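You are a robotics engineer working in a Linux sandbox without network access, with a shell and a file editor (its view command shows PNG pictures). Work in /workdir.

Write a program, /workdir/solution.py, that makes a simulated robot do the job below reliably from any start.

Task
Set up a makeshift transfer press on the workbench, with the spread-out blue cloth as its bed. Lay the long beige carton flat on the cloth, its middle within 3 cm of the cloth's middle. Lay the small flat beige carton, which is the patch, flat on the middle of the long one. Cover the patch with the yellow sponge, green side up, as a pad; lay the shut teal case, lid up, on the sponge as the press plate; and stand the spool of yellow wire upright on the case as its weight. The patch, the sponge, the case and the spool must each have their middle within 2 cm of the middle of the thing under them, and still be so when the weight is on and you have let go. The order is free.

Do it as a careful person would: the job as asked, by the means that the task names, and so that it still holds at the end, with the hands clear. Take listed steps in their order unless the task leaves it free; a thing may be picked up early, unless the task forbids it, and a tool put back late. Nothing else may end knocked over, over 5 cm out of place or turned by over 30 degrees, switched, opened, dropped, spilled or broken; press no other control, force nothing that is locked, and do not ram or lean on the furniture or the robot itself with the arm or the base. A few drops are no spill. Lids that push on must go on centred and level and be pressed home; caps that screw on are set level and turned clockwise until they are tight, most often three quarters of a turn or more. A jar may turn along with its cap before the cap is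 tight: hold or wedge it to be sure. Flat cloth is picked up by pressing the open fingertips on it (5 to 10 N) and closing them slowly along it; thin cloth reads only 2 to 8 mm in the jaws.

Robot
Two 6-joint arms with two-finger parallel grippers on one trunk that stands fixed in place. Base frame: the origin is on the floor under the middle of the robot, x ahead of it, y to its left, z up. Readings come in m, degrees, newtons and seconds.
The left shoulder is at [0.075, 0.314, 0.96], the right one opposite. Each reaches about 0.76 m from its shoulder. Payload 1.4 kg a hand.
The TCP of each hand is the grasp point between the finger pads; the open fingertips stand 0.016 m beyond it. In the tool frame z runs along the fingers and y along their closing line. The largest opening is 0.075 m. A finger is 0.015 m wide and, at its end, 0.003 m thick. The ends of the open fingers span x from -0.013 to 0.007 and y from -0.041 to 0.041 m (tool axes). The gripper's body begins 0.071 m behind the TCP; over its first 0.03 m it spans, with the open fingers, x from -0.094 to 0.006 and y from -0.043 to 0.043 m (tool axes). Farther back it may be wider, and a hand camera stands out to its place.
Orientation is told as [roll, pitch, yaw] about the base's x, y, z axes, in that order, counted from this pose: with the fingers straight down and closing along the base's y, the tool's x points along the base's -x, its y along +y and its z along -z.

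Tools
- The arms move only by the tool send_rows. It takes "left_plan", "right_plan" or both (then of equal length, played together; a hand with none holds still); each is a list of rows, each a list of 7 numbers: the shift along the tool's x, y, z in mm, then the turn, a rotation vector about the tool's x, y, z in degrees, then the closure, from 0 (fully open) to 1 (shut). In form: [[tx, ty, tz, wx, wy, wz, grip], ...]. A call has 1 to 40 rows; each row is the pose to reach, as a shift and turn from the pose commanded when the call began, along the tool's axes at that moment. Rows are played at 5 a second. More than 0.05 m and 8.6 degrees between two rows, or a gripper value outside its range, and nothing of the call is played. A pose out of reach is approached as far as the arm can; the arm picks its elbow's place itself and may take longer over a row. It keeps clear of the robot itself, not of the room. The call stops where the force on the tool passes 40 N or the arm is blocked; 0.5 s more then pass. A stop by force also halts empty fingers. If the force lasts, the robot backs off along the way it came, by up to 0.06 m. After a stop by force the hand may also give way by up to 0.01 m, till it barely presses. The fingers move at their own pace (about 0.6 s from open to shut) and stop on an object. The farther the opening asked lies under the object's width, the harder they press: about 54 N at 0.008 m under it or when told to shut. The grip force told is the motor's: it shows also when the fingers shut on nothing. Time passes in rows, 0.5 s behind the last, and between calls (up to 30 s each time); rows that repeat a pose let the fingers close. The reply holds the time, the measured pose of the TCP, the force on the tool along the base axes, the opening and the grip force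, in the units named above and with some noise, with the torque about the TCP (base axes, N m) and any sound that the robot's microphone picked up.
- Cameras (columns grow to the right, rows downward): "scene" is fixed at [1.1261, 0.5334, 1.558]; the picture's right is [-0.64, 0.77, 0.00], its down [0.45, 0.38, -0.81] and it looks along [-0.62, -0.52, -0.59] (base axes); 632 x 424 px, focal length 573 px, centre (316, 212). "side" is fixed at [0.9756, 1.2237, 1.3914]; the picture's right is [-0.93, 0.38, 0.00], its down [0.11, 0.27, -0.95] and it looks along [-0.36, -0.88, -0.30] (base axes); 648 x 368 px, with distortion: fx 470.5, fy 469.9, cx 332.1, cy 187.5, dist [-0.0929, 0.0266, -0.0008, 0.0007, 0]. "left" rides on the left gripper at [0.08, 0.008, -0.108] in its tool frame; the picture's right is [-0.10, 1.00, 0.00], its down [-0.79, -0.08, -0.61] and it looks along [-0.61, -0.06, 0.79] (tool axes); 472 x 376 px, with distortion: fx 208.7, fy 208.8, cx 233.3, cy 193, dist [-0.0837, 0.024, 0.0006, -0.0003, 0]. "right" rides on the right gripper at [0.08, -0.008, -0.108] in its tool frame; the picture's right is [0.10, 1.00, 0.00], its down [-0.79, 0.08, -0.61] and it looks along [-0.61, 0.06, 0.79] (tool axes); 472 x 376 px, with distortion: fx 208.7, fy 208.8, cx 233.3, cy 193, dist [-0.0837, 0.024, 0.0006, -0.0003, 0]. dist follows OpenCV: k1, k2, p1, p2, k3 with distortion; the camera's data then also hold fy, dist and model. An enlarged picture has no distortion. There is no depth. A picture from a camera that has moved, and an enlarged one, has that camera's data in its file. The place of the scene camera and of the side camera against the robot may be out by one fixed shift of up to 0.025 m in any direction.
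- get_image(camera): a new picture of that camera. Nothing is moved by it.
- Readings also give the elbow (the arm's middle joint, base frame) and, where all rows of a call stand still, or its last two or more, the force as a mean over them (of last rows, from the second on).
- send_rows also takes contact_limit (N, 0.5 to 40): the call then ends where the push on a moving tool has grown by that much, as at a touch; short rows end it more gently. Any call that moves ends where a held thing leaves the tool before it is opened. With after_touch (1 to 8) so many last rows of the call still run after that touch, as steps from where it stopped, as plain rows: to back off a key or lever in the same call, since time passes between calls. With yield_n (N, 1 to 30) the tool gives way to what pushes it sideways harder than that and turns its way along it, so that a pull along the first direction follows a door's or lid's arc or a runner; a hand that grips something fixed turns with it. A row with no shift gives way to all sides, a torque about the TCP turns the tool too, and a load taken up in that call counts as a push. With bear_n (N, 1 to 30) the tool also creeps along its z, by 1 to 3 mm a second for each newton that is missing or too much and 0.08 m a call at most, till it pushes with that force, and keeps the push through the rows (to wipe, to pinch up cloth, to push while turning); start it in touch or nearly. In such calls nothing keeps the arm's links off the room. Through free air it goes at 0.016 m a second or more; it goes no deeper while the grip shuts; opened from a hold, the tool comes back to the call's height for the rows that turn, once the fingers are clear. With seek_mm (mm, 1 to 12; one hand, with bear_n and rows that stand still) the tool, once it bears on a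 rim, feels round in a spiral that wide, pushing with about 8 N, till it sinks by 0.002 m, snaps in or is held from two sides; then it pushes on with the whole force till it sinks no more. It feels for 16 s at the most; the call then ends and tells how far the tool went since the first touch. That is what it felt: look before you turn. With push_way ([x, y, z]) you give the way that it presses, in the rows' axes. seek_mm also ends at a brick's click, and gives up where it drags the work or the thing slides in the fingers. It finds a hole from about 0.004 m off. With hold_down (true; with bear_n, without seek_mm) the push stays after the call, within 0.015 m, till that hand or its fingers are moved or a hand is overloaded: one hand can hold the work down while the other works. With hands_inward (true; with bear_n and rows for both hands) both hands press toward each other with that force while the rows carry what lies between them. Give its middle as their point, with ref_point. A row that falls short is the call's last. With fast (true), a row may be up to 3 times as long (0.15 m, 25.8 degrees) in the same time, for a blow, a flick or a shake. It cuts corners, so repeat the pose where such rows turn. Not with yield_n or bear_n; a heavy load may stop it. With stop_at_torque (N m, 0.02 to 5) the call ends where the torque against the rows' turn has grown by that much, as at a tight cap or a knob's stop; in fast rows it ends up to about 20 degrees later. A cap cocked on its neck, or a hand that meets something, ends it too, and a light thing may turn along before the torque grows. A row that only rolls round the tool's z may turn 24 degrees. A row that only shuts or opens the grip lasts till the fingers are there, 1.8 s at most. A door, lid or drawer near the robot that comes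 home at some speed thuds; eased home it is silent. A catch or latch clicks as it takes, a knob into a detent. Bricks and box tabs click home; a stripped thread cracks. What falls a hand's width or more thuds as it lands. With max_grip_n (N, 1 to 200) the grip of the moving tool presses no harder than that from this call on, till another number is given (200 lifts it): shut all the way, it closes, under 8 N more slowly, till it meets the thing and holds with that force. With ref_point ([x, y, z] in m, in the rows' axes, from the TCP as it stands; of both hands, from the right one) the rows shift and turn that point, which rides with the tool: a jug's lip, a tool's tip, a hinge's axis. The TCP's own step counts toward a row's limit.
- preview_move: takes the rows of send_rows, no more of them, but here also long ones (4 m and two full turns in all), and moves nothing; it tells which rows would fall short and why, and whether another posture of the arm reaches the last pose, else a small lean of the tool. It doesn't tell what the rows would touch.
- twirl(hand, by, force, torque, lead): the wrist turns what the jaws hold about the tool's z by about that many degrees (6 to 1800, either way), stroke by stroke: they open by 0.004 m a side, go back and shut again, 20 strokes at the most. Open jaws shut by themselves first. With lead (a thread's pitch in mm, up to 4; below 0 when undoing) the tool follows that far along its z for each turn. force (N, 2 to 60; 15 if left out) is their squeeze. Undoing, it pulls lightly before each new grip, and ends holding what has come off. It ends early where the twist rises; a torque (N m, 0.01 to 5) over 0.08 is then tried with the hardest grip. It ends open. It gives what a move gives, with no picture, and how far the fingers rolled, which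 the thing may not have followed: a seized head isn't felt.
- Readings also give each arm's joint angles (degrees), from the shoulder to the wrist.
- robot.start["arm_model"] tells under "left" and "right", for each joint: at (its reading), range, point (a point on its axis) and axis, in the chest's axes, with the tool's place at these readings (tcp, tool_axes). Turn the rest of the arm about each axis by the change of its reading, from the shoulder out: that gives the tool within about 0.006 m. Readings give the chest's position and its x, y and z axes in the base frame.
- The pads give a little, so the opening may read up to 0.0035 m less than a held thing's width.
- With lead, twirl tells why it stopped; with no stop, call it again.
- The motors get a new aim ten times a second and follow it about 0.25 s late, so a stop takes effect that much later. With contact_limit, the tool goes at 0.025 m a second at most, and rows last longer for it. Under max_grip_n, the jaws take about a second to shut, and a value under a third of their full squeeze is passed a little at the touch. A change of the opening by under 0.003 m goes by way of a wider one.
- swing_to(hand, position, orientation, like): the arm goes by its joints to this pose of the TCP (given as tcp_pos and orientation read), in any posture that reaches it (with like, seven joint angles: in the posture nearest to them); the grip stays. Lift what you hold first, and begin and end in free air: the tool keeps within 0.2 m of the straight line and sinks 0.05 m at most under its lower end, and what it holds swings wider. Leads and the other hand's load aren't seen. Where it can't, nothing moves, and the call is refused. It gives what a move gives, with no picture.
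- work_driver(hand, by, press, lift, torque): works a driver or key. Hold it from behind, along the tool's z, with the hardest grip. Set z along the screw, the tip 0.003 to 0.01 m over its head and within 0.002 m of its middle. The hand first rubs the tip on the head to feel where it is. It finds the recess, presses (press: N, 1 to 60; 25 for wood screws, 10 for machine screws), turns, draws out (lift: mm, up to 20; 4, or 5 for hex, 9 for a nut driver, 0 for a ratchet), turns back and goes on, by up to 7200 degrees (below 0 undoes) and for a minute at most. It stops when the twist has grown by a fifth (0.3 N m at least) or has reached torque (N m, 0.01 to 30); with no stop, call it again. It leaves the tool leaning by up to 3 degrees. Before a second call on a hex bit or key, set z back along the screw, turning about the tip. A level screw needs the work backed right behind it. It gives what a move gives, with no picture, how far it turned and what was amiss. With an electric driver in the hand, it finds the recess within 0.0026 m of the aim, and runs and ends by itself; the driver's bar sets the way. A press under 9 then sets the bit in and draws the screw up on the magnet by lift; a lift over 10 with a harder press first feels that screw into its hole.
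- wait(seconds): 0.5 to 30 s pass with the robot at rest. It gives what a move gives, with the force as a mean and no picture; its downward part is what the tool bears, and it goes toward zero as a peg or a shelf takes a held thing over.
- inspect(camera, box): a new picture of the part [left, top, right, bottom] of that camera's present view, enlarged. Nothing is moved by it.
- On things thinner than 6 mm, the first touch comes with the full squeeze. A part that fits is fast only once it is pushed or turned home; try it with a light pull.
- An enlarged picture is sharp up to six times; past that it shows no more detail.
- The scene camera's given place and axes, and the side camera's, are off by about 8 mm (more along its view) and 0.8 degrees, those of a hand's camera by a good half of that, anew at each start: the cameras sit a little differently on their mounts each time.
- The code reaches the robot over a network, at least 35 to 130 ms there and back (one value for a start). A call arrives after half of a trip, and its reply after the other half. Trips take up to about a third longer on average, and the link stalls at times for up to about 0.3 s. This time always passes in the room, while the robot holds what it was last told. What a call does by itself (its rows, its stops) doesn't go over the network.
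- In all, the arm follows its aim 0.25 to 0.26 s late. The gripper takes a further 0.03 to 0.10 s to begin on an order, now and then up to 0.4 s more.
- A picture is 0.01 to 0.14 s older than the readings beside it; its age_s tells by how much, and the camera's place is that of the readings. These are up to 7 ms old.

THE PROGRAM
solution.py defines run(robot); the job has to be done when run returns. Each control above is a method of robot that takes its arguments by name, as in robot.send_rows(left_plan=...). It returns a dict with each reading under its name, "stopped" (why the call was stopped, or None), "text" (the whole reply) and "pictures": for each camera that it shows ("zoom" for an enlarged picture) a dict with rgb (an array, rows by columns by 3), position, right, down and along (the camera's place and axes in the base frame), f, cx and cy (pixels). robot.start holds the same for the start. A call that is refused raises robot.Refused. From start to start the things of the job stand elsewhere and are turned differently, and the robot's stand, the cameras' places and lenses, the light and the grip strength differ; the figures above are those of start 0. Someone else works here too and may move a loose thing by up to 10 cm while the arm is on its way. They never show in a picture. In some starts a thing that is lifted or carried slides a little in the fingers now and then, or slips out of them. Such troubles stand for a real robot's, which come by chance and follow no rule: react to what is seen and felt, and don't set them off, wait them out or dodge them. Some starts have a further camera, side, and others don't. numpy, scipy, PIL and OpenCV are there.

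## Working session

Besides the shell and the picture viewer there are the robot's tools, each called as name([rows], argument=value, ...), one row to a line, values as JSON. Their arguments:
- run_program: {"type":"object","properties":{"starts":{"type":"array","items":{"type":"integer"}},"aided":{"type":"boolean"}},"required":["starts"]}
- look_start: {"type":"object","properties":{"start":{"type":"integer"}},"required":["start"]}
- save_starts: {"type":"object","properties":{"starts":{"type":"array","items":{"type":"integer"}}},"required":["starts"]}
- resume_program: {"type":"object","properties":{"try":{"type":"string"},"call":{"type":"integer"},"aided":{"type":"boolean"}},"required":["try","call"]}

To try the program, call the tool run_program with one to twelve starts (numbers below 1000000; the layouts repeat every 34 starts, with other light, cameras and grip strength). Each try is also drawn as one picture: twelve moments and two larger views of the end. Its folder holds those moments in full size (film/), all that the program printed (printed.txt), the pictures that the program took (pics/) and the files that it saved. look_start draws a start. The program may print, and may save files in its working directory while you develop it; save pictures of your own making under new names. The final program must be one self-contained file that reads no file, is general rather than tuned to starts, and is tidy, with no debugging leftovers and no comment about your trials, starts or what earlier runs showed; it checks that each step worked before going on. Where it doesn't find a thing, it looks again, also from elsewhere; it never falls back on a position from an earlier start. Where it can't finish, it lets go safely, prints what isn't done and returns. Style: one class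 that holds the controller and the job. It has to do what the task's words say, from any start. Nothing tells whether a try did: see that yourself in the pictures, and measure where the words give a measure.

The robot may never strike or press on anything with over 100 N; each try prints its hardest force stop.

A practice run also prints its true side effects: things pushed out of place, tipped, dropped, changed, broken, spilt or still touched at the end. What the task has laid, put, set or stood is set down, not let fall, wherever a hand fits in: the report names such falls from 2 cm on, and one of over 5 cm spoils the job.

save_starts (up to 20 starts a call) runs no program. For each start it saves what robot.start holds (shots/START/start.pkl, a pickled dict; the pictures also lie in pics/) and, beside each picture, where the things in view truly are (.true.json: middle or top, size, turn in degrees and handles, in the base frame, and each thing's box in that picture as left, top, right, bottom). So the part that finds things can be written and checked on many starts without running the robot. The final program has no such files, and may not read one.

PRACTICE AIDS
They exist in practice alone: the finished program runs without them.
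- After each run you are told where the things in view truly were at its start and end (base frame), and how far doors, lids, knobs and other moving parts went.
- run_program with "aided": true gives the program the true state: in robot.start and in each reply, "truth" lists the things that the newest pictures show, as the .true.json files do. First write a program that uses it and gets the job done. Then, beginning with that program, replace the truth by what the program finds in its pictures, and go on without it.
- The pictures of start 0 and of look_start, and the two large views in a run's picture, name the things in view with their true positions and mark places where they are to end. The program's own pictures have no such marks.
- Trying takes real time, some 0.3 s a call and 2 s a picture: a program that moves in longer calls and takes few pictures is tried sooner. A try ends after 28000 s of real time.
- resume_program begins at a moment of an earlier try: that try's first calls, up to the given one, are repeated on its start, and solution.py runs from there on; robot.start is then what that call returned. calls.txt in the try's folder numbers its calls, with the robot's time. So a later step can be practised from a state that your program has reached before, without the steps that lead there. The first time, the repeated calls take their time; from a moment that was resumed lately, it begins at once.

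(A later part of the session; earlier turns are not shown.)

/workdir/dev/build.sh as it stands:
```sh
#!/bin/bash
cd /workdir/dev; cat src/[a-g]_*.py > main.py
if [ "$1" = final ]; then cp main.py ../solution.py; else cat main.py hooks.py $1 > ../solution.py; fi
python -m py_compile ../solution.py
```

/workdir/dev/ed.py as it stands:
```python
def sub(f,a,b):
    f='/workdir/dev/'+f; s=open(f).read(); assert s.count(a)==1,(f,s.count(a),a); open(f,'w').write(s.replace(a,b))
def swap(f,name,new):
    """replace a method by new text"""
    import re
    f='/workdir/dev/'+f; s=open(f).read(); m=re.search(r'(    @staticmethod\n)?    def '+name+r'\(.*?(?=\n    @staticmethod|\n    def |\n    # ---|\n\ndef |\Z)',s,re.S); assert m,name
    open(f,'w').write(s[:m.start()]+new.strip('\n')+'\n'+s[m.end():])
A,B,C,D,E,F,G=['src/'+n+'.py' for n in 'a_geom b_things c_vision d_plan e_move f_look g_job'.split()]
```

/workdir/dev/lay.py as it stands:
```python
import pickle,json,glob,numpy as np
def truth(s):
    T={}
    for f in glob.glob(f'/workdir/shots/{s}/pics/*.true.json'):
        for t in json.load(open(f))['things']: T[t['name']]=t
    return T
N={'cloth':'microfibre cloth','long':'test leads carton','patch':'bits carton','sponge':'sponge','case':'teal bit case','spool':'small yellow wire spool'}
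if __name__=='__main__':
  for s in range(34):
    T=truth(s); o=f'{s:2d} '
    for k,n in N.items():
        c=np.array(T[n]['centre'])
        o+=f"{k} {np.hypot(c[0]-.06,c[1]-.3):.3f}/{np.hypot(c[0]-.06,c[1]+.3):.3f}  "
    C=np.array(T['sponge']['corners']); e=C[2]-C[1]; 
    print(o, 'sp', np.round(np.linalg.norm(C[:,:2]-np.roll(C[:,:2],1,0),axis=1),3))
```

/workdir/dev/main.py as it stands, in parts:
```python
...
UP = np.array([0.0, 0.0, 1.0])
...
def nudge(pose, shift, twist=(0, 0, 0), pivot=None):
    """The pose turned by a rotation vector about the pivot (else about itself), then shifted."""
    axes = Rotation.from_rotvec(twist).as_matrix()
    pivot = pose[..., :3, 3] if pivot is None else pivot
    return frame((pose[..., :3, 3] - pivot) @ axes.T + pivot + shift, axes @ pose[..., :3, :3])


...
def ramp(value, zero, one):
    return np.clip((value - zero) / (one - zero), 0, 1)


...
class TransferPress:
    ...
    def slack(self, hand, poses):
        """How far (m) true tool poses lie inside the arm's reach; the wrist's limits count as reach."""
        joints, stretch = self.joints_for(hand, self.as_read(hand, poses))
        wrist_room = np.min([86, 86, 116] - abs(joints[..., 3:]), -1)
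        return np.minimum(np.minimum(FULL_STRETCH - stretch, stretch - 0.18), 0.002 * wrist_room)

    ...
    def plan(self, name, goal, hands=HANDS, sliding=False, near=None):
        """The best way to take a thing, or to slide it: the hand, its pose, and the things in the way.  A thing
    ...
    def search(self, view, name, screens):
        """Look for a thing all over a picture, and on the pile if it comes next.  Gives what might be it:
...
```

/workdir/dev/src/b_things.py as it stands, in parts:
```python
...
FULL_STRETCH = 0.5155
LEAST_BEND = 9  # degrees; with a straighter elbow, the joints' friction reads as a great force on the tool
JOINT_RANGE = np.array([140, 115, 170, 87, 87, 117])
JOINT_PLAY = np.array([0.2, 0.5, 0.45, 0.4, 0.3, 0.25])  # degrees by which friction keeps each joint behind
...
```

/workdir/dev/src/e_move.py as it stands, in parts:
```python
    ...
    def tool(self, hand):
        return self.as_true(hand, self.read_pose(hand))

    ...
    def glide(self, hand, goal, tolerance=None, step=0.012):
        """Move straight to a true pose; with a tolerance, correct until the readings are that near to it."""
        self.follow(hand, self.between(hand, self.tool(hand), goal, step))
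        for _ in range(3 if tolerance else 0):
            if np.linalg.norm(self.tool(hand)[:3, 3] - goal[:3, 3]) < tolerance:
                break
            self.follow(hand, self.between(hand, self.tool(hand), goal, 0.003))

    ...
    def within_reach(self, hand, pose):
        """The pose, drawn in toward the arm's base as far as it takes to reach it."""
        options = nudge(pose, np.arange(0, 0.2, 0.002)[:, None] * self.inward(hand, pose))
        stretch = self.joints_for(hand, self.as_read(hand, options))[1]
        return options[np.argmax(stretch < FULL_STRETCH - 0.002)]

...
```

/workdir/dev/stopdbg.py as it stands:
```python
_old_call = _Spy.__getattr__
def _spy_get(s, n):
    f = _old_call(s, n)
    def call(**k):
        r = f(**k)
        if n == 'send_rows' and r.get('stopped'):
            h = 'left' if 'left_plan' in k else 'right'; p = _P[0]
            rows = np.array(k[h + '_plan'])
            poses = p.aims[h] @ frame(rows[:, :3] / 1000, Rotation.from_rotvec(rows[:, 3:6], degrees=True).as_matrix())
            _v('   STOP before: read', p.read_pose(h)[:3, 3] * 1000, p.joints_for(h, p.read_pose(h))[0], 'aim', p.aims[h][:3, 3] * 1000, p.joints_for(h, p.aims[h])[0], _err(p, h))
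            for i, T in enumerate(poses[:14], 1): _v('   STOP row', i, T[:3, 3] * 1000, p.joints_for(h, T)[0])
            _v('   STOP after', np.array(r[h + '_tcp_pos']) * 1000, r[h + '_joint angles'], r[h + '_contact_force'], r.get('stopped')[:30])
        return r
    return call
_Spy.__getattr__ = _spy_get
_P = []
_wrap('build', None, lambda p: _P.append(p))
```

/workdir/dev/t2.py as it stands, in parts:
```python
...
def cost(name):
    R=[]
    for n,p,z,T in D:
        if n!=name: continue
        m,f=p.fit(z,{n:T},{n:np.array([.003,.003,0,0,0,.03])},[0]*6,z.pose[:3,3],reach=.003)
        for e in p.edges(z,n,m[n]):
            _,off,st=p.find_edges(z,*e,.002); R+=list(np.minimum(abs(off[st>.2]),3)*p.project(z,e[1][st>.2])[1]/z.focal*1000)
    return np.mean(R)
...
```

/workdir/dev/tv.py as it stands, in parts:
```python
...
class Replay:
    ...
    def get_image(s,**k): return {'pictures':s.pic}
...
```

run_program(starts=[2000], aided=true)

```text
start 2000: the program ran to its end; ended at 49 s after 116 calls; force stops 0; side effects: none; picture: runs/055_start2000/film.png
truly, at the start (base frame, m): test leads carton middle [0.705, 0.157, 0.908], turned 90.0 degrees; microfibre cloth middle [0.524, -0.069, 0.903], its own corners [[0.704, -0.224, 0.903], [0.677, 0.099, 0.904], [0.355, 0.079, 0.903], [0.381, -0.243, 0.905]], 100% lying open; bits carton middle [0.571, 0.162, 0.906], turned -25.0 degrees; sponge middle [0.572, -0.295, 0.916]; teal bit case middle [0.497, 0.155, 0.908], turned 90.0 degrees; small yellow wire spool middle [0.788, -0.322, 0.92], turned -158.0 degrees; bit case lid middle [0.497, 0.155, 0.921], turned 90.0 degrees
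truly, at the end (base frame, m): test leads carton middle [0.796, 0.165, 0.908], turned 90.0 degrees; microfibre cloth middle [0.524, -0.069, 0.903], its own corners [[0.704, -0.224, 0.903], [0.677, 0.099, 0.904], [0.355, 0.079, 0.903], [0.381, -0.243, 0.905]], 100% lying open; bits carton middle [0.571, 0.162, 0.906], turned -25.0 degrees; sponge middle [0.572, -0.295, 0.916]; teal bit case middle [0.497, 0.155, 0.908], turned 90.0 degrees; small yellow wire spool middle [0.788, -0.322, 0.92], turned -158.0 degrees; bit case lid middle [0.497, 0.155, 0.921], turned 90.0 degrees; right steel bench drawer middle [0.771, 0.016, 0.778], slid to 0.0 (shut 0.0, open 0.415); pliers middle [0.953, 0.014, 0.908], turned 120.0 degrees; cross screwdriver middle [1.087, 0.059, 0.915], turned 165.0 degrees
truly, parts that move: right steel bench drawer slides from 0 (shut) to 415 (open) mm: 0 at the start, 0 to 0 on the way, 0 at the end
slack 0.0338648790204793
up [-8.2, 1.4, -2.6] 3 3 3 3 3 3 3 3 3 3 3 3 3 3 3 3 3 3 3 3 3 3 3 3 over 2.8 s
down [0.3, 0.9, -1.1] -3 -3 -3 -3 -3 -3 -3 -3 -3 -3 -3 -3 -3 -3 -3 -3 -3 -3 -3 -3 -3 -3 -3 -3 over 2.9 s
slack 0.0027757274032027546
up [-11.2, 1.6, -4.5] 1 2 2 4 4 4 4 4 4 4 4 4 4 4 4 4 4 4 4 4 4 4 4 4 over 2.9 s
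down [-11.0, 2.6, -3.0] 2 2 2 2 2 2 2 2 2 2 2 2 2 2 2 2 2 2 2 2 2 2 2 2 over 3.1 s
```

```bash
cd /workdir; sed -n 50,64p runs/052_start2000/calls.txt | tr '\n' ';'; sed -n 94,100p runs/052_start2000/calls.txt | tr '\n' ';'; cat > solution.py <<'E'
def run(robot):
    s = robot.start
    print(s.get("left_tcp_pos"), s.get("left_joint angles"), s.get("left_contact_force"))
    out = [robot.get_image(camera='left')['pictures']['left']['position'] for _ in range(36)]
    print(' '.join(f"{(p[2] - out[-1][2]) * 1000:.0f}" for p in out))
    r = robot.wait(seconds=0.5)
    print(r["clock"] - s["clock"], r["left_tcp_pos"], r["left_joint angles"], r["left_contact_force"])
E
```

```text
50 83.2 s get_image;51 88.7 s send_rows;52 90.0 s wait;53 91.2 s wait;54 92.5 s wait;55 92.6 s inspect;56 95.1 s send_rows;57 96.3 s send_rows;58 97.9 s send_rows;59 98.6 s send_rows;60 99.4 s swing_to;61 101.8 s send_rows;62 102.8 s send_rows;63 103.6 s swing_to;64 108.9 s send_rows;94 164.7 s send_rows;95 166.7 s send_rows;96 169.1 s send_rows;97 170.9 s send_rows;98 172.3 s send_rows;99 173.1 s swing_to;100 174.3 s send_rows;
```

resume_program(try="052_start2000", call=97, aided=true)

```text
start 2000: the program ran to its end; ended at 176 s after 37 calls; force stops 2, the hardest at 40 N; side effects: case d2 goods is still touched; picture: runs/056_start2000/film.png
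truly, at the start (base frame, m): test leads carton middle [0.705, 0.157, 0.908], turned 90.0 degrees; microfibre cloth middle [0.524, -0.069, 0.903], its own corners [[0.704, -0.224, 0.903], [0.677, 0.099, 0.904], [0.355, 0.079, 0.903], [0.381, -0.243, 0.905]], 100% lying open; bits carton middle [0.571, 0.162, 0.906], turned -25.0 degrees; sponge middle [0.572, -0.295, 0.916]; teal bit case middle [0.497, 0.155, 0.908], turned 90.0 degrees; small yellow wire spool middle [0.788, -0.322, 0.92], turned -158.0 degrees; bit case lid middle [0.497, 0.155, 0.921], turned 90.0 degrees
truly, at the end (base frame, m): test leads carton middle [0.737, 0.186, 0.921], turned 93.0 degrees; microfibre cloth middle [0.524, -0.069, 0.903], its own corners [[0.704, -0.224, 0.903], [0.677, 0.099, 0.904], [0.355, 0.079, 0.903], [0.381, -0.243, 0.905]], 100% lying open; bits carton middle [0.398, -0.064, 0.911], turned -48.0 degrees; sponge middle [0.572, -0.295, 0.916]; teal bit case middle [0.497, 0.155, 0.908], turned 90.0 degrees; small yellow wire spool middle [0.788, -0.322, 0.92], turned -158.0 degrees; bit case lid middle [0.497, 0.155, 0.921], turned 90.0 degrees; right steel bench drawer middle [0.771, 0.016, 0.778], slid to 0.0 (shut 0.0, open 0.415); pliers middle [0.953, 0.014, 0.908], turned 120.0 degrees; cross screwdriver middle [1.087, 0.059, 0.915], turned 165.0 degrees
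truly, parts that move: right steel bench drawer slides from 0 (shut) to 415 (open) mm: 0 at the start, 0 to 0 on the way, 0 at the end
[0.7151, 0.1765, 0.9902] [12.7, 62.3, 0.0, 23.3, 38.8, 100.8, 10.8] [-9.3, 1.4, 0.3]
31 33 33 28 26 23 20 -1 -3 -4 -8 -10 -5 -0 -1 -0 -0 -0 -0 -0 -0 -0 -0 -0 -0 -0 -0 -0 -0 -0 0 0 0 0 0 0
5.099999999999994 [0.706, 0.1778, 0.9501] [12.7, 62.7, 0.0, 28.6, 38.4, 100.7, 10.9] [-4.0, 0.5, -4.4]
```

resume_program(try="052_start2000", call=58, aided=true)

```text
start 2000: the program ran to its end; ended at 103 s after 37 calls; force stops 0; side effects: none; picture: runs/057_start2000/film.png
truly, at the start (base frame, m): test leads carton middle [0.705, 0.157, 0.908], turned 90.0 degrees; microfibre cloth middle [0.524, -0.069, 0.903], its own corners [[0.704, -0.224, 0.903], [0.677, 0.099, 0.904], [0.355, 0.079, 0.903], [0.381, -0.243, 0.905]], 100% lying open; bits carton middle [0.571, 0.162, 0.906], turned -25.0 degrees; sponge middle [0.572, -0.295, 0.916]; teal bit case middle [0.497, 0.155, 0.908], turned 90.0 degrees; small yellow wire spool middle [0.788, -0.322, 0.92], turned -158.0 degrees; bit case lid middle [0.497, 0.155, 0.921], turned 90.0 degrees
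truly, at the end (base frame, m): test leads carton middle [0.788, 0.18, 0.908], turned 93.0 degrees; microfibre cloth middle [0.524, -0.069, 0.903], its own corners [[0.704, -0.224, 0.903], [0.677, 0.099, 0.904], [0.355, 0.079, 0.903], [0.381, -0.243, 0.905]], 100% lying open; bits carton middle [0.398, -0.064, 0.911], turned -48.0 degrees; sponge middle [0.572, -0.295, 0.916]; teal bit case middle [0.497, 0.155, 0.908], turned 90.0 degrees; small yellow wire spool middle [0.788, -0.322, 0.92], turned -158.0 degrees; bit case lid middle [0.497, 0.155, 0.921], turned 90.0 degrees; right steel bench drawer middle [0.771, 0.016, 0.778], slid to 0.0 (shut 0.0, open 0.415); pliers middle [0.953, 0.014, 0.908], turned 120.0 degrees; cross screwdriver middle [1.087, 0.059, 0.915], turned 165.0 degrees
truly, parts that move: right steel bench drawer slides from 0 (shut) to 415 (open) mm: 0 at the start, 0 to 0 on the way, 0 at the end
[0.7209, 0.17, 0.9642] [12.9, 62.4, 0.0, 29.3, 32.8, 98.9, 7.0] [-33.9, 7.2, -10.2]
15 1 -4 -4 -0 2 2 2 2 0 -0 -0 -0 -0 -0 -0 -0 -0 -0 -0 -0 -0 -0 -0 -0 -0 -0 -0 -0 -0 -0 -0 -0 -0 0 0
5.099999999999994 [0.7179, 0.17, 0.941] [12.9, 64.3, 0.0, 29.1, 33.7, 98.9, 7.0] [13.3, -3.3, 2.1]
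```

```bash
cd /workdir/dev; ./build.sh final; python - <<'E'
import re,glob,numpy as np
rows=[]
for f in glob.glob('/workdir/runs/04[4-7]*/verbose.txt')+glob.glob('/workdir/runs/05*/verbose.txt'):
    for l in open(f):
        m=re.search(r'miss \[(.*?)\] calls (\d+) slack (-?\d+) F \[(.*?)\]',l)
        if m:
            miss=np.array(m[1].split(),float)
            rad=re.search(r'(left|right) \[(.*?)\]',l); p=np.array(rad[2].split(),float)
            r=np.hypot(p[0]-60,p[1]-(300 if rad[1]=='left' else -300))
            if r>520: rows.append((int(m[3]),abs(miss[2]),int(m[2])))
r=np.array(rows)
print('slack  n   |miss z| p50 p90 p99 max   mean calls')
for a,b in [(-20,2),(2,3),(3,4),(4,5),(5,6),(6,8),(8,10),(10,13),(13,16),(16,20),(20,30),(30,50)]:
    s=r[(r[:,0]>=a)&(r[:,0]<b)]
    if len(s): print(a,b,len(s),np.percentile(s[:,1],[50,90,99,100]).round(0),s[:,2].mean().round(1))
E
grep -n 'FULL_STRETCH\|slack' src/*.py | cut -c1-170
```

```text
slack  n   |miss z| p50 p90 p99 max   mean calls
-20 2 7 [1. 2. 2. 2.] 1.9
2 3 21 [4. 8. 9. 9.] 1.9
3 4 53 [ 6. 10. 12. 12.] 1.5
4 5 33 [ 3. 10. 12. 13.] 1.8
5 6 13 [ 5.  9. 17. 18.] 1.5
6 8 34 [3. 8. 9. 9.] 1.2
8 10 32 [2. 7. 8. 8.] 1.4
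10 13 69 [ 2.  6. 11. 14.] 1.5
13 16 76 [2. 5. 8. 8.] 1.4
16 20 100 [ 2.  5.  9. 12.] 1.5
20 30 217 [ 2.  5.  9. 10.] 1.3
30 50 446 [ 2.  6.  9. 11.] 1.2
src/b_things.py:55:FULL_STRETCH = 0.5155
src/d_plan.py:45:    def slack(self, hand, poses):
src/d_plan.py:49:        return np.minimum(np.minimum(FULL_STRETCH - stretch, stretch - 0.18), 0.002 * wrist_room)
src/d_plan.py:71:        slack, wall = self.slack(hand, poses), self.wall_gap(hand, poses, np.vstack([HAND_BALLS, fingers]))
src/d_plan.py:73:        cost = 2 * (ramp(slack, 0.025, 0) ** 2 + ramp(lowest, 0.024, 0) ** 2 + ramp(wall, 0.03, 0) ** 2)
src/d_plan.py:74:        cost[np.minimum(slack, np.minimum(lowest, wall - 0.002)) < spare] = np.inf
src/d_plan.py:165:        cost += 2 * ramp(self.slack(hand, nudge(poses, 0.035 * UP)), 0.035, 0) ** 2
src/d_plan.py:180:            reached = np.flatnonzero(self.slack(hand, place @ local) > -0.002)
src/e_move.py:137:        return options[np.argmax(stretch < FULL_STRETCH - 0.002)]
```

```bash
cd /workdir/dev; cat tp.py; echo ------; cat tq.py | head -40; echo -----; cat tv.py | head -40; grep -n 'within_reach' src/*.py | cut -c1-160; nproc
```

```text
from tv import *
for s in map(int,sys.argv[1:]) if sys.argv[1:] else range(34):
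    st=pickle.load(open(f'/workdir/shots/{s}/start.pkl','rb')); r=Replay(st); r.pic=st['pictures']; p=TransferPress(r); p.survey()
    from lay import truth
    T=truth(s); B=true_poses(T.values()); mid=np.array(T['microfibre cloth']['centre']); sh=np.r_[mid[:2]-p.middle,0]
    p.places=B; p.middle=mid[:2]; p.cloth=(p.cloth+sh[:2]).astype(np.float32); p.wall[3]+=sh@p.wall[:3]
    o=f'{s:2d} '; z=CLOTH_TOP; t=time.time()
    for n in LAYERS:
        goal=np.array([mid[0],mid[1],z]); o+=f'|{n[:4]} '
        for k in range(3):
            b=p.plan(n,goal) or p.plan(n,None,sliding=True)
            if b is None: o+='NONE '; break
            L=np.linalg.inv(B[n])@b.pose; tilt=np.degrees(np.arccos(-b.pose[2,2])); off=np.linalg.norm((L@[*PAD,1])[:2]); q=p.joints_for(b.hand,b.pose)[0]
            bl="".join("["+x[:4]+"]" for x in b.blockers)
            for x in b.blockers: B[x]=frame([mid[0]-.1,mid[1]-.12,CLOTH_TOP])
            if b.sliding: o+=f'SLIDE({b.stroke[0]*100:.0f},{b.stroke[1]*100:.0f} t{tilt:.0f} r{q[5]:.0f} s{q[4]:.0f} o{off*1000:.0f} lead{(b.pose@[0.002,0,.016,1]-B[n][:,3])[:3]@unit(b.stroke)*1000:.0f} w{p.wall_gap(b.hand,b.pose,np.vstack([HAND_BALLS,SHUT_FINGERS]))*1000:.0f}){bl} '; B[n]=nudge(B[n],b.stroke); continue
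            on=p.settings(b.hand,n,p.clamped(n,np.linalg.inv(L))[None],goal,{k:v for k,v in B.items() if k!=n})[1][0]
            o+=f'{b.hand[0]}{tilt:.0f} o{off*1000:.0f}{"" if on<3.9 else f" on{on:.0f}"}{bl}'; break
        B[n]=frame(goal,turn('z',heading(goal-ARM_BASE[b.hand if b else 'right']))); z+=SIZE[n][2]; p.pile.append(n)
    print(o,f'{time.time()-t:.1f}')
------
# planner under displaced things
from tv import *
from lay import truth
from multiprocessing import Pool
def job(s):
    st=pickle.load(open(f'/workdir/shots/{s}/start.pkl','rb')); r=Replay(st); r.pic=st['pictures']; p=TransferPress(r); p.survey()
    T=truth(s); B0=true_poses(T.values()); mid=np.array(T['microfibre cloth']['centre']); sh=np.r_[mid[:2]-p.middle,0]
    p.middle=mid[:2]; p.cloth=(p.cloth+sh[:2]).astype(np.float32); p.wall[3]+=sh@p.wall[:3]
    rng=np.random.default_rng(s); out=[]; z=CLOTH_TOP; B=dict(B0)
    for n in LAYERS:
        goal=np.array([mid[0],mid[1],z])
        for t in range(6):
            a=rng.uniform(0,2*np.pi); d=rng.uniform(.05,.1); P=nudge(B0[n],[d*np.cos(a),d*np.sin(a),0],np.radians(rng.uniform(-15,15))*UP)
            rim=np.c_[PARTS[n][-1].spots[::3]*[1,1,0],np.zeros(len(PARTS[n][-1].spots[::3]))]
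            if any(p.distance(P,rim,o,q)<.005 for o,q in B.items() if o!=n): continue
            if (carry(P,rim[:,:3])@p.wall[:3]).max()>p.wall[3]-WALL_GAP: continue
            P[2,3]=p.resting_height(P[:3,3])
            p.places=dict(B); p.places[n]=P; res='loop'; ns=0
            rad=min(np.linalg.norm(P[:3,3]+[0,0,SIZE[n][2]/2]-[.075,y,.96]) for y in (.314,-.314))
            for k in range(6):
                b=p.plan(n,goal) or p.plan(n,None,sliding=True)
                if b is None: res='NONE'; break
                for x in b.blockers: p.places.pop(x,None)
                if b.sliding: p.places[n]=nudge(p.places[n],b.stroke); ns+=1; continue
                res='ok'; break
            out.append((s,n,res,ns,round(rad,3),P[:2,3].round(3),round(heading(P[:3,0])),round(p.wall[3]-P[:3,3]@p.wall[:3],3)))
        B[n]=frame(goal,turn('z',heading(goal-ARM_BASE['left']))); z+=SIZE[n][2]; p.pile.append(n)
    return out
R=sum(Pool(2).map(job,range(34)),[])
print(len(R),Counter((r[1],r[2],r[3]) for r in R))
for r in sorted(R,key=lambda r:(r[1],r[4])):
    if r[2]!='ok': print(*r)
for n in LAYERS: print(n,'farthest ok',sorted(r[4] for r in R if r[1]==n and r[2]=='ok')[-3:])
-----
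import pickle,sys,glob,time,copy,numpy as np
np.set_printoptions(precision=2,suppress=True,linewidth=200)
from main import *
TN={LONG:'test leads carton',PATCH:'bits carton',SPONGE:'sponge',CASE:'teal bit case',SPOOL:'small yellow wire spool'}
def true_poses(truth):
    T={t['name']:t for t in truth}; B={}
    for k,n in TN.items():
        if n not in T: continue
        t=T[n]; c=np.array(t['centre'],float)
        if k==SPONGE:
            C=np.array(t['corners']); e=max((C[1]-C[0],C[2]-C[1]),key=lambda e:np.hypot(*e[:2])); yaw=heading(e); c[2]-=.016
        else: yaw=t['yaw']+90; c[2]=t['foot_top_z'][0]
        B[k]=frame(c,turn('z',yaw))
    return B
def draw(p,view,poses,screens=(),z=2):
    im=cv2.resize(view.rgb.astype(np.uint8),None,fx=z,fy=z,interpolation=cv2.INTER_CUBIC)
    for n,T in poses.items():
        oth=[(q,poses[o]) for o in poses if o!=n for q in PARTS[o]]
        for e in p.edges(view,n,T,[*screens,*oth]):
            nr,off,st=p.find_edges(view,e,.001); px=p.project(view,e.points)[0]
            for a,s,o in zip(px,st,off): cv2.circle(im,tuple(int(round(((v+.5)*z-.5)*8)) for v in a),10,(0,255,0) if s>.25 else (255,0,0),-1,cv2.LINE_AA,3)
    return im
def sheet(ims,cols,out='/workdir/dev/v.png'):
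    h=max(i.shape[0] for i in ims); w=max(i.shape[1] for i in ims); M=np.zeros((h*((len(ims)+cols-1)//cols),w*cols,3),np.uint8)
    for k,i in enumerate(ims): M[k//cols*h:k//cols*h+i.shape[0],k%cols*w:k%cols*w+i.shape[1]]=i
    cv2.imwrite(out,M[...,::-1])
class Replay:
    class Refused(Exception): pass
    def __init__(s,start): s.start=start; s.pic=None
    def get_image(s,**k): return {'pictures':s.pic}
    def inspect(s,camera,box):
        if 'zoom' in s.pic: return {'pictures':s.pic}
        q=dict(s.pic[camera]); z=q['rgb'].shape[1]/(box[2]-box[0]); q['rgb']=cv2.resize(q['rgb'][box[1]:box[3],box[0]:box[2]],None,fx=z,fy=z,interpolation=cv2.INTER_CUBIC)
        q['f']*=z; q['cx']=(q['cx']-box[0])*z; q['cy']=(q['cy']-box[1])*z; return {'pictures':{'zoom':q}}
def load(run):
    start,log=pickle.load(open(f'/workdir/runs/{run}/log.pkl','rb')); return start,log
def revive(start,state,pic):
    r=Replay(start); p=TransferPress(r); p.__dict__.update(copy.deepcopy(state)); r.pic=pic; p.settle=lambda h: None; return p
src/e_move.py:129:            stations = [ends[0], *(self.within_reach(hand, corner) for corner in corners), goal]
src/e_move.py:133:    def within_reach(self, hand, pose):
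src/e_move.py:141:        return self.within_reach(hand, nudge(pose, height * (UP - 0.5 * pose[:3, 2] * [1, 1, 0])))
src/e_move.py:173:        self.glide(hand, self.within_reach(hand, nudge(self.tool(hand), height * UP)), 0.012)
src/g_job.py:78:        self.glide(plan.hand, self.within_reach(plan.hand, nudge(plan.pose, 0.003 * UP)), 0.0025, step=0.006)
src/g_job.py:99:            return self.within_reach(hand, nudge(poses[0], height * UP))
src/g_job.py:106:        self.travel(hand, self.within_reach(hand, pose))
2
```

```bash
cd /workdir/dev; cp -r src src_old8; (python tp.py > a.txt; python tq.py > a2.txt) 2>&1 | tail -3; python - <<'E'
from ed import *
sub(B,'''LEAST_BEND = 9  # degrees; with a straighter elbow, the joints' friction reads as a great force on the tool
''','''# A nearly straight arm drifts, and its joints' friction reads as a great force on the tool.
STEADY_SLACK = 0.008  # what is left of the reach wherever there is a choice
LEAST_BEND = 9  # of the elbow (degrees), whatever the aim
''')
sub(E,'''    def within_reach(self, hand, pose):
        """The pose, drawn in toward the arm's base as far as it takes to reach it."""
''','''    def within_reach(self, hand, pose, slack=STEADY_SLACK):
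        """The pose, drawn in toward the arm's base as far as it takes to reach it with some slack."""
''')
sub(E,'FULL_STRETCH - 0.002)]','FULL_STRETCH - slack)]')
sub(G,'''        self.glide(plan.hand, self.within_reach(plan.hand, nudge(plan.pose, 0.003 * UP)), 0.0025, step=0.006)
''','''        self.glide(plan.hand, self.within_reach(plan.hand, nudge(plan.pose, 0.003 * UP), 0.002), 0.0025, step=0.006)
''')
sub(G,'''nudge(poses[0], height * UP))''','''nudge(poses[0], height * UP), 0.002)''')
sub(D,'''            reached = np.flatnonzero(self.slack(hand, place @ local) > -0.002)
''','''            slack = -0.002 if sliding else STEADY_SLACK - 0.005 * (near is not None)
            reached = np.flatnonzero(self.slack(hand, place @ local) > slack)
''')
E
./build.sh final; (python tp.py > b.txt; python tq.py > b2.txt) 2>&1 | tail -3; for f in a b; do echo $f slides $(grep -o SLIDE $f.txt | wc -l) none $(grep -o NONE $f.txt | wc -l); cut -c1-700 ${f}2.txt; done; diff <(sed 's/[0-9.]*$//' a.txt) <(sed 's/[0-9.]*$//' b.txt) | grep '^[<>]' | cut -c1-200
```

```text
a slides 23 none 0
861 Counter({('case', 'ok', 0): 204, ('patch', 'ok', 0): 158, ('spool', 'ok', 0): 134, ('long carton', 'ok', 0): 131, ('sponge', 'ok', 0): 122, ('spool', 'ok', 1): 39, ('long carton', 'ok', 1): 30, ('sponge', 'ok', 1): 13, ('patch', 'ok', 1): 9, ('long carton', 'ok', 2): 8, ('long carton', 'NONE', 0): 5, ('spool', 'ok', 2): 3, ('long carton', 'ok', 4): 2, ('spool', 'ok', 3): 1, ('long carton', 'loop', 6): 1, ('spool', 'NONE', 0): 1})
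22 long carton loop 6 0.796 [ 0.81 -0.03] 168 0.481
18 long carton NONE 0 0.846 [0.9  0.15] -175 0.658
5 long carton NONE 0 0.849 [0.91 0.19] 172 0.647
10 long carton NONE 0 0.854 [0.91 0.16] 175 0.606
18 long carton NONE 0 0.855 [0.9  0.09] -167 0.592
29 long carton NONE 0 0.857 [0.91 0.12] -176 0.628
30 spool NONE 0 0.809 [ 0.87 -0.17] -9 0.076
long carton farthest ok [np.float64(0.83), np.float64(0.832), np.float64(0.84)]
patch farthest ok [np.float64(0.711), np.float64(0.721), np.float64(0.729)]
sponge farthest ok [np.float64(0.669), np.float64(0.695), np.float64(0.754)]
case farthest ok [np.float64(0.587), np.float64(0.594), np.float64(0.6)]
spool farthest ok [np.float64(0.771), np.float64(0.774), np.float64(0.792)]
b slides 23 none 0
861 Counter({('case', 'ok', 0): 204, ('patch', 'ok', 0): 155, ('spool', 'ok', 0): 130, ('long carton', 'ok', 0): 128, ('sponge', 'ok', 0): 121, ('spool', 'ok', 1): 41, ('long carton', 'ok', 1): 31, ('sponge', 'ok', 1): 14, ('patch', 'ok', 1): 12, ('long carton', 'ok', 2): 10, ('spool', 'ok', 2): 5, ('long carton', 'NONE', 0): 5, ('long carton', 'loop', 6): 3, ('spool', 'ok', 3): 1, ('spool', 'NONE', 0): 1})
22 long carton loop 6 0.741 [ 0.75 -0.02] -165 0.49
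22 long carton loop 6 0.796 [ 0.81 -0.03] 168 0.481
22 long carton loop 6 0.826 [ 0.85 -0.03] 167 0.475
18 long carton NONE 0 0.846 [0.9  0.15] -175 0.658
5 long carton NONE 0 0.849 [0.91 0.19] 172 0.647
10 long carton NONE 0 0.854 [0.91 0.16] 175 0.606
18 long carton NONE 0 0.855 [0.9  0.09] -167 0.592
29 long carton NONE 0 0.857 [0.91 0.12] -176 0.628
30 spool NONE 0 0.809 [ 0.87 -0.17] -9 0.076
long carton farthest ok [np.float64(0.83), np.float64(0.832), np.float64(0.84)]
patch farthest ok [np.float64(0.711), np.float64(0.721), np.float64(0.729)]
sponge farthest ok [np.float64(0.669), np.float64(0.695), np.float64(0.754)]
case farthest ok [np.float64(0.587), np.float64(0.594), np.float64(0.6)]
spool farthest ok [np.float64(0.771), np.float64(0.774), np.float64(0.792)]
<  1 |long l52 o50|patc l38 o0|spon SLIDE(-2,5 t32 r-8 s-28 o17 lead-20 w28) r32 o0|case l42 o0|spoo r54 o0 
>  1 |long l54 o50|patc l38 o0|spon SLIDE(-2,5 t32 r-8 s-28 o17 lead-20 w28) r32 o0|case l42 o0|spoo r54 o0 
<  4 |long l42 o0|patc l46 o0|spon r52 o0|case r38 o0|spoo SLIDE(-8,-2 t78 r-70 s9 o7 lead-0 w107) r54 o0 
<  5 |long SLIDE(-8,1 t66 r57 s-7 o65 lead58 w573) l49 o40|patc l49 o0|spon r42 o0|case l52 o0|spoo r56 o0 
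>  4 |long l42 o0|patc l46 o0|spon r52 o0|case r38 o0|spoo SLIDE(-8,-2 t78 r-70 s9 o7 lead-0 w107) r56 o0 
>  5 |long SLIDE(-8,1 t66 r57 s-7 o65 lead58 w573) l49 o40|patc l49 o0|spon r42 o0|case l52 o0|spoo r58 o0 
<  9 |long r52 o50|patc r32 o0|spon r52 o0|case r32 o0|spoo SLIDE(-4,6 t70 r-51 s-7 o5 lead-1 w40) r52 o0 
< 10 |long SLIDE(-8,1 t66 r57 s-6 o65 lead58 w566)[patc] l49 o40|patc r38 o0|spon r42 o0|case l52 o0|spoo SLIDE(-7,-3 t78 r-69 s4 o7 lead-1 w111) r56 o0 
< 11 |long l42 o15|patc l38 o0|spon r32 o0|case l42 o0|spoo r56 o0 
>  9 |long r54 o50|patc r32 o0|spon r52 o0|case r32 o0|spoo SLIDE(-4,6 t70 r-51 s-7 o5 lead-1 w40) r52 o0 
> 10 |long SLIDE(-8,1 t66 r57 s-6 o65 lead58 w566)[patc] l49 o40|patc r38 o0|spon r42 o0|case l52 o0|spoo SLIDE(-7,-3 t78 r-69 s4 o7 lead-1 w111) r58 o0 
> 11 |long l42 o15|patc l38 o0|spon r32 o0|case l42 o0|spoo r58 o0 
< 30 |long l42 o0|patc r38 o0|spon r49 o0|case r38 o0|spoo SLIDE(-8,-1 t78 r-70 s7 o7 lead-1 w36) r56 o0 
> 30 |long l42 o0|patc r38 o0|spon r49 o0|case r38 o0|spoo SLIDE(-8,-1 t78 r-70 s7 o7 lead-1 w36) r58 o0 
< 33 |long l46 o40|patc l38 o0|spon SLIDE(-1,3 t40 r-5 s-20 o16 lead-19 w28) r32 o0|case l42 o0|spoo r56 o0 
> 33 |long l49 o40|patc l38 o0|spon SLIDE(-1,3 t40 r-5 s-20 o16 lead-19 w28) r32 o0|case l42 o0|spoo r58 o0 
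```

```bash
cd /workdir/dev; python - <<'E'
from ed import *
sub(D,'''            slack = -0.002 if sliding else STEADY_SLACK - 0.005 * (near is not None)
            reached = np.flatnonzero(self.slack(hand, place @ local) > slack)
''','''            reached = np.flatnonzero(self.slack(hand, place @ local) > -0.002)
''')
sub(D,'''        cost[np.minimum(slack, np.minimum(lowest''','''        cost += 2 * ramp(slack, STEADY_SLACK, 0)
        cost[np.minimum(slack, np.minimum(lowest''')
E
./build.sh final; (python tp.py > b.txt; python tq.py > b2.txt) 2>&1 | tail -3; echo slides $(grep -o SLIDE b.txt | wc -l) none $(grep -o NONE b.txt | wc -l); head -9 b2.txt | cut -c1-600;  diff <(sed 's/[0-9.]*$//' a.txt) <(sed 's/[0-9.]*$//' b.txt) | grep -c '^>'; ./build.sh stopdbg.py; python -c "
print([s for s in range(2012,2140) if s%34 in (28,10)])"
```

```text
slides 23 none 0
861 Counter({('case', 'ok', 0): 204, ('patch', 'ok', 0): 158, ('spool', 'ok', 0): 134, ('long carton', 'ok', 0): 131, ('sponge', 'ok', 0): 122, ('spool', 'ok', 1): 39, ('long carton', 'ok', 1): 30, ('sponge', 'ok', 1): 13, ('patch', 'ok', 1): 9, ('long carton', 'ok', 2): 8, ('long carton', 'NONE', 0): 5, ('spool', 'ok', 2): 3, ('long carton', 'ok', 4): 2, ('spool', 'ok', 3): 1, ('long carton', 'loop', 6): 1, ('spool', 'NONE', 0): 1})
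22 long carton loop 6 0.796 [ 0.81 -0.03] 168 0.481
18 long carton NONE 0 0.846 [0.9  0.15] -175 0.658
5 long carton NONE 0 0.849 [0.91 0.19] 172 0.647
10 long carton NONE 0 0.854 [0.91 0.16] 175 0.606
18 long carton NONE 0 0.855 [0.9  0.09] -167 0.592
29 long carton NONE 0 0.857 [0.91 0.12] -176 0.628
30 spool NONE 0 0.809 [ 0.87 -0.17] -9 0.076
long carton farthest ok [np.float64(0.83), np.float64(0.832), np.float64(0.84)]
5
[2016, 2034, 2050, 2068, 2084, 2102, 2118, 2136]
```

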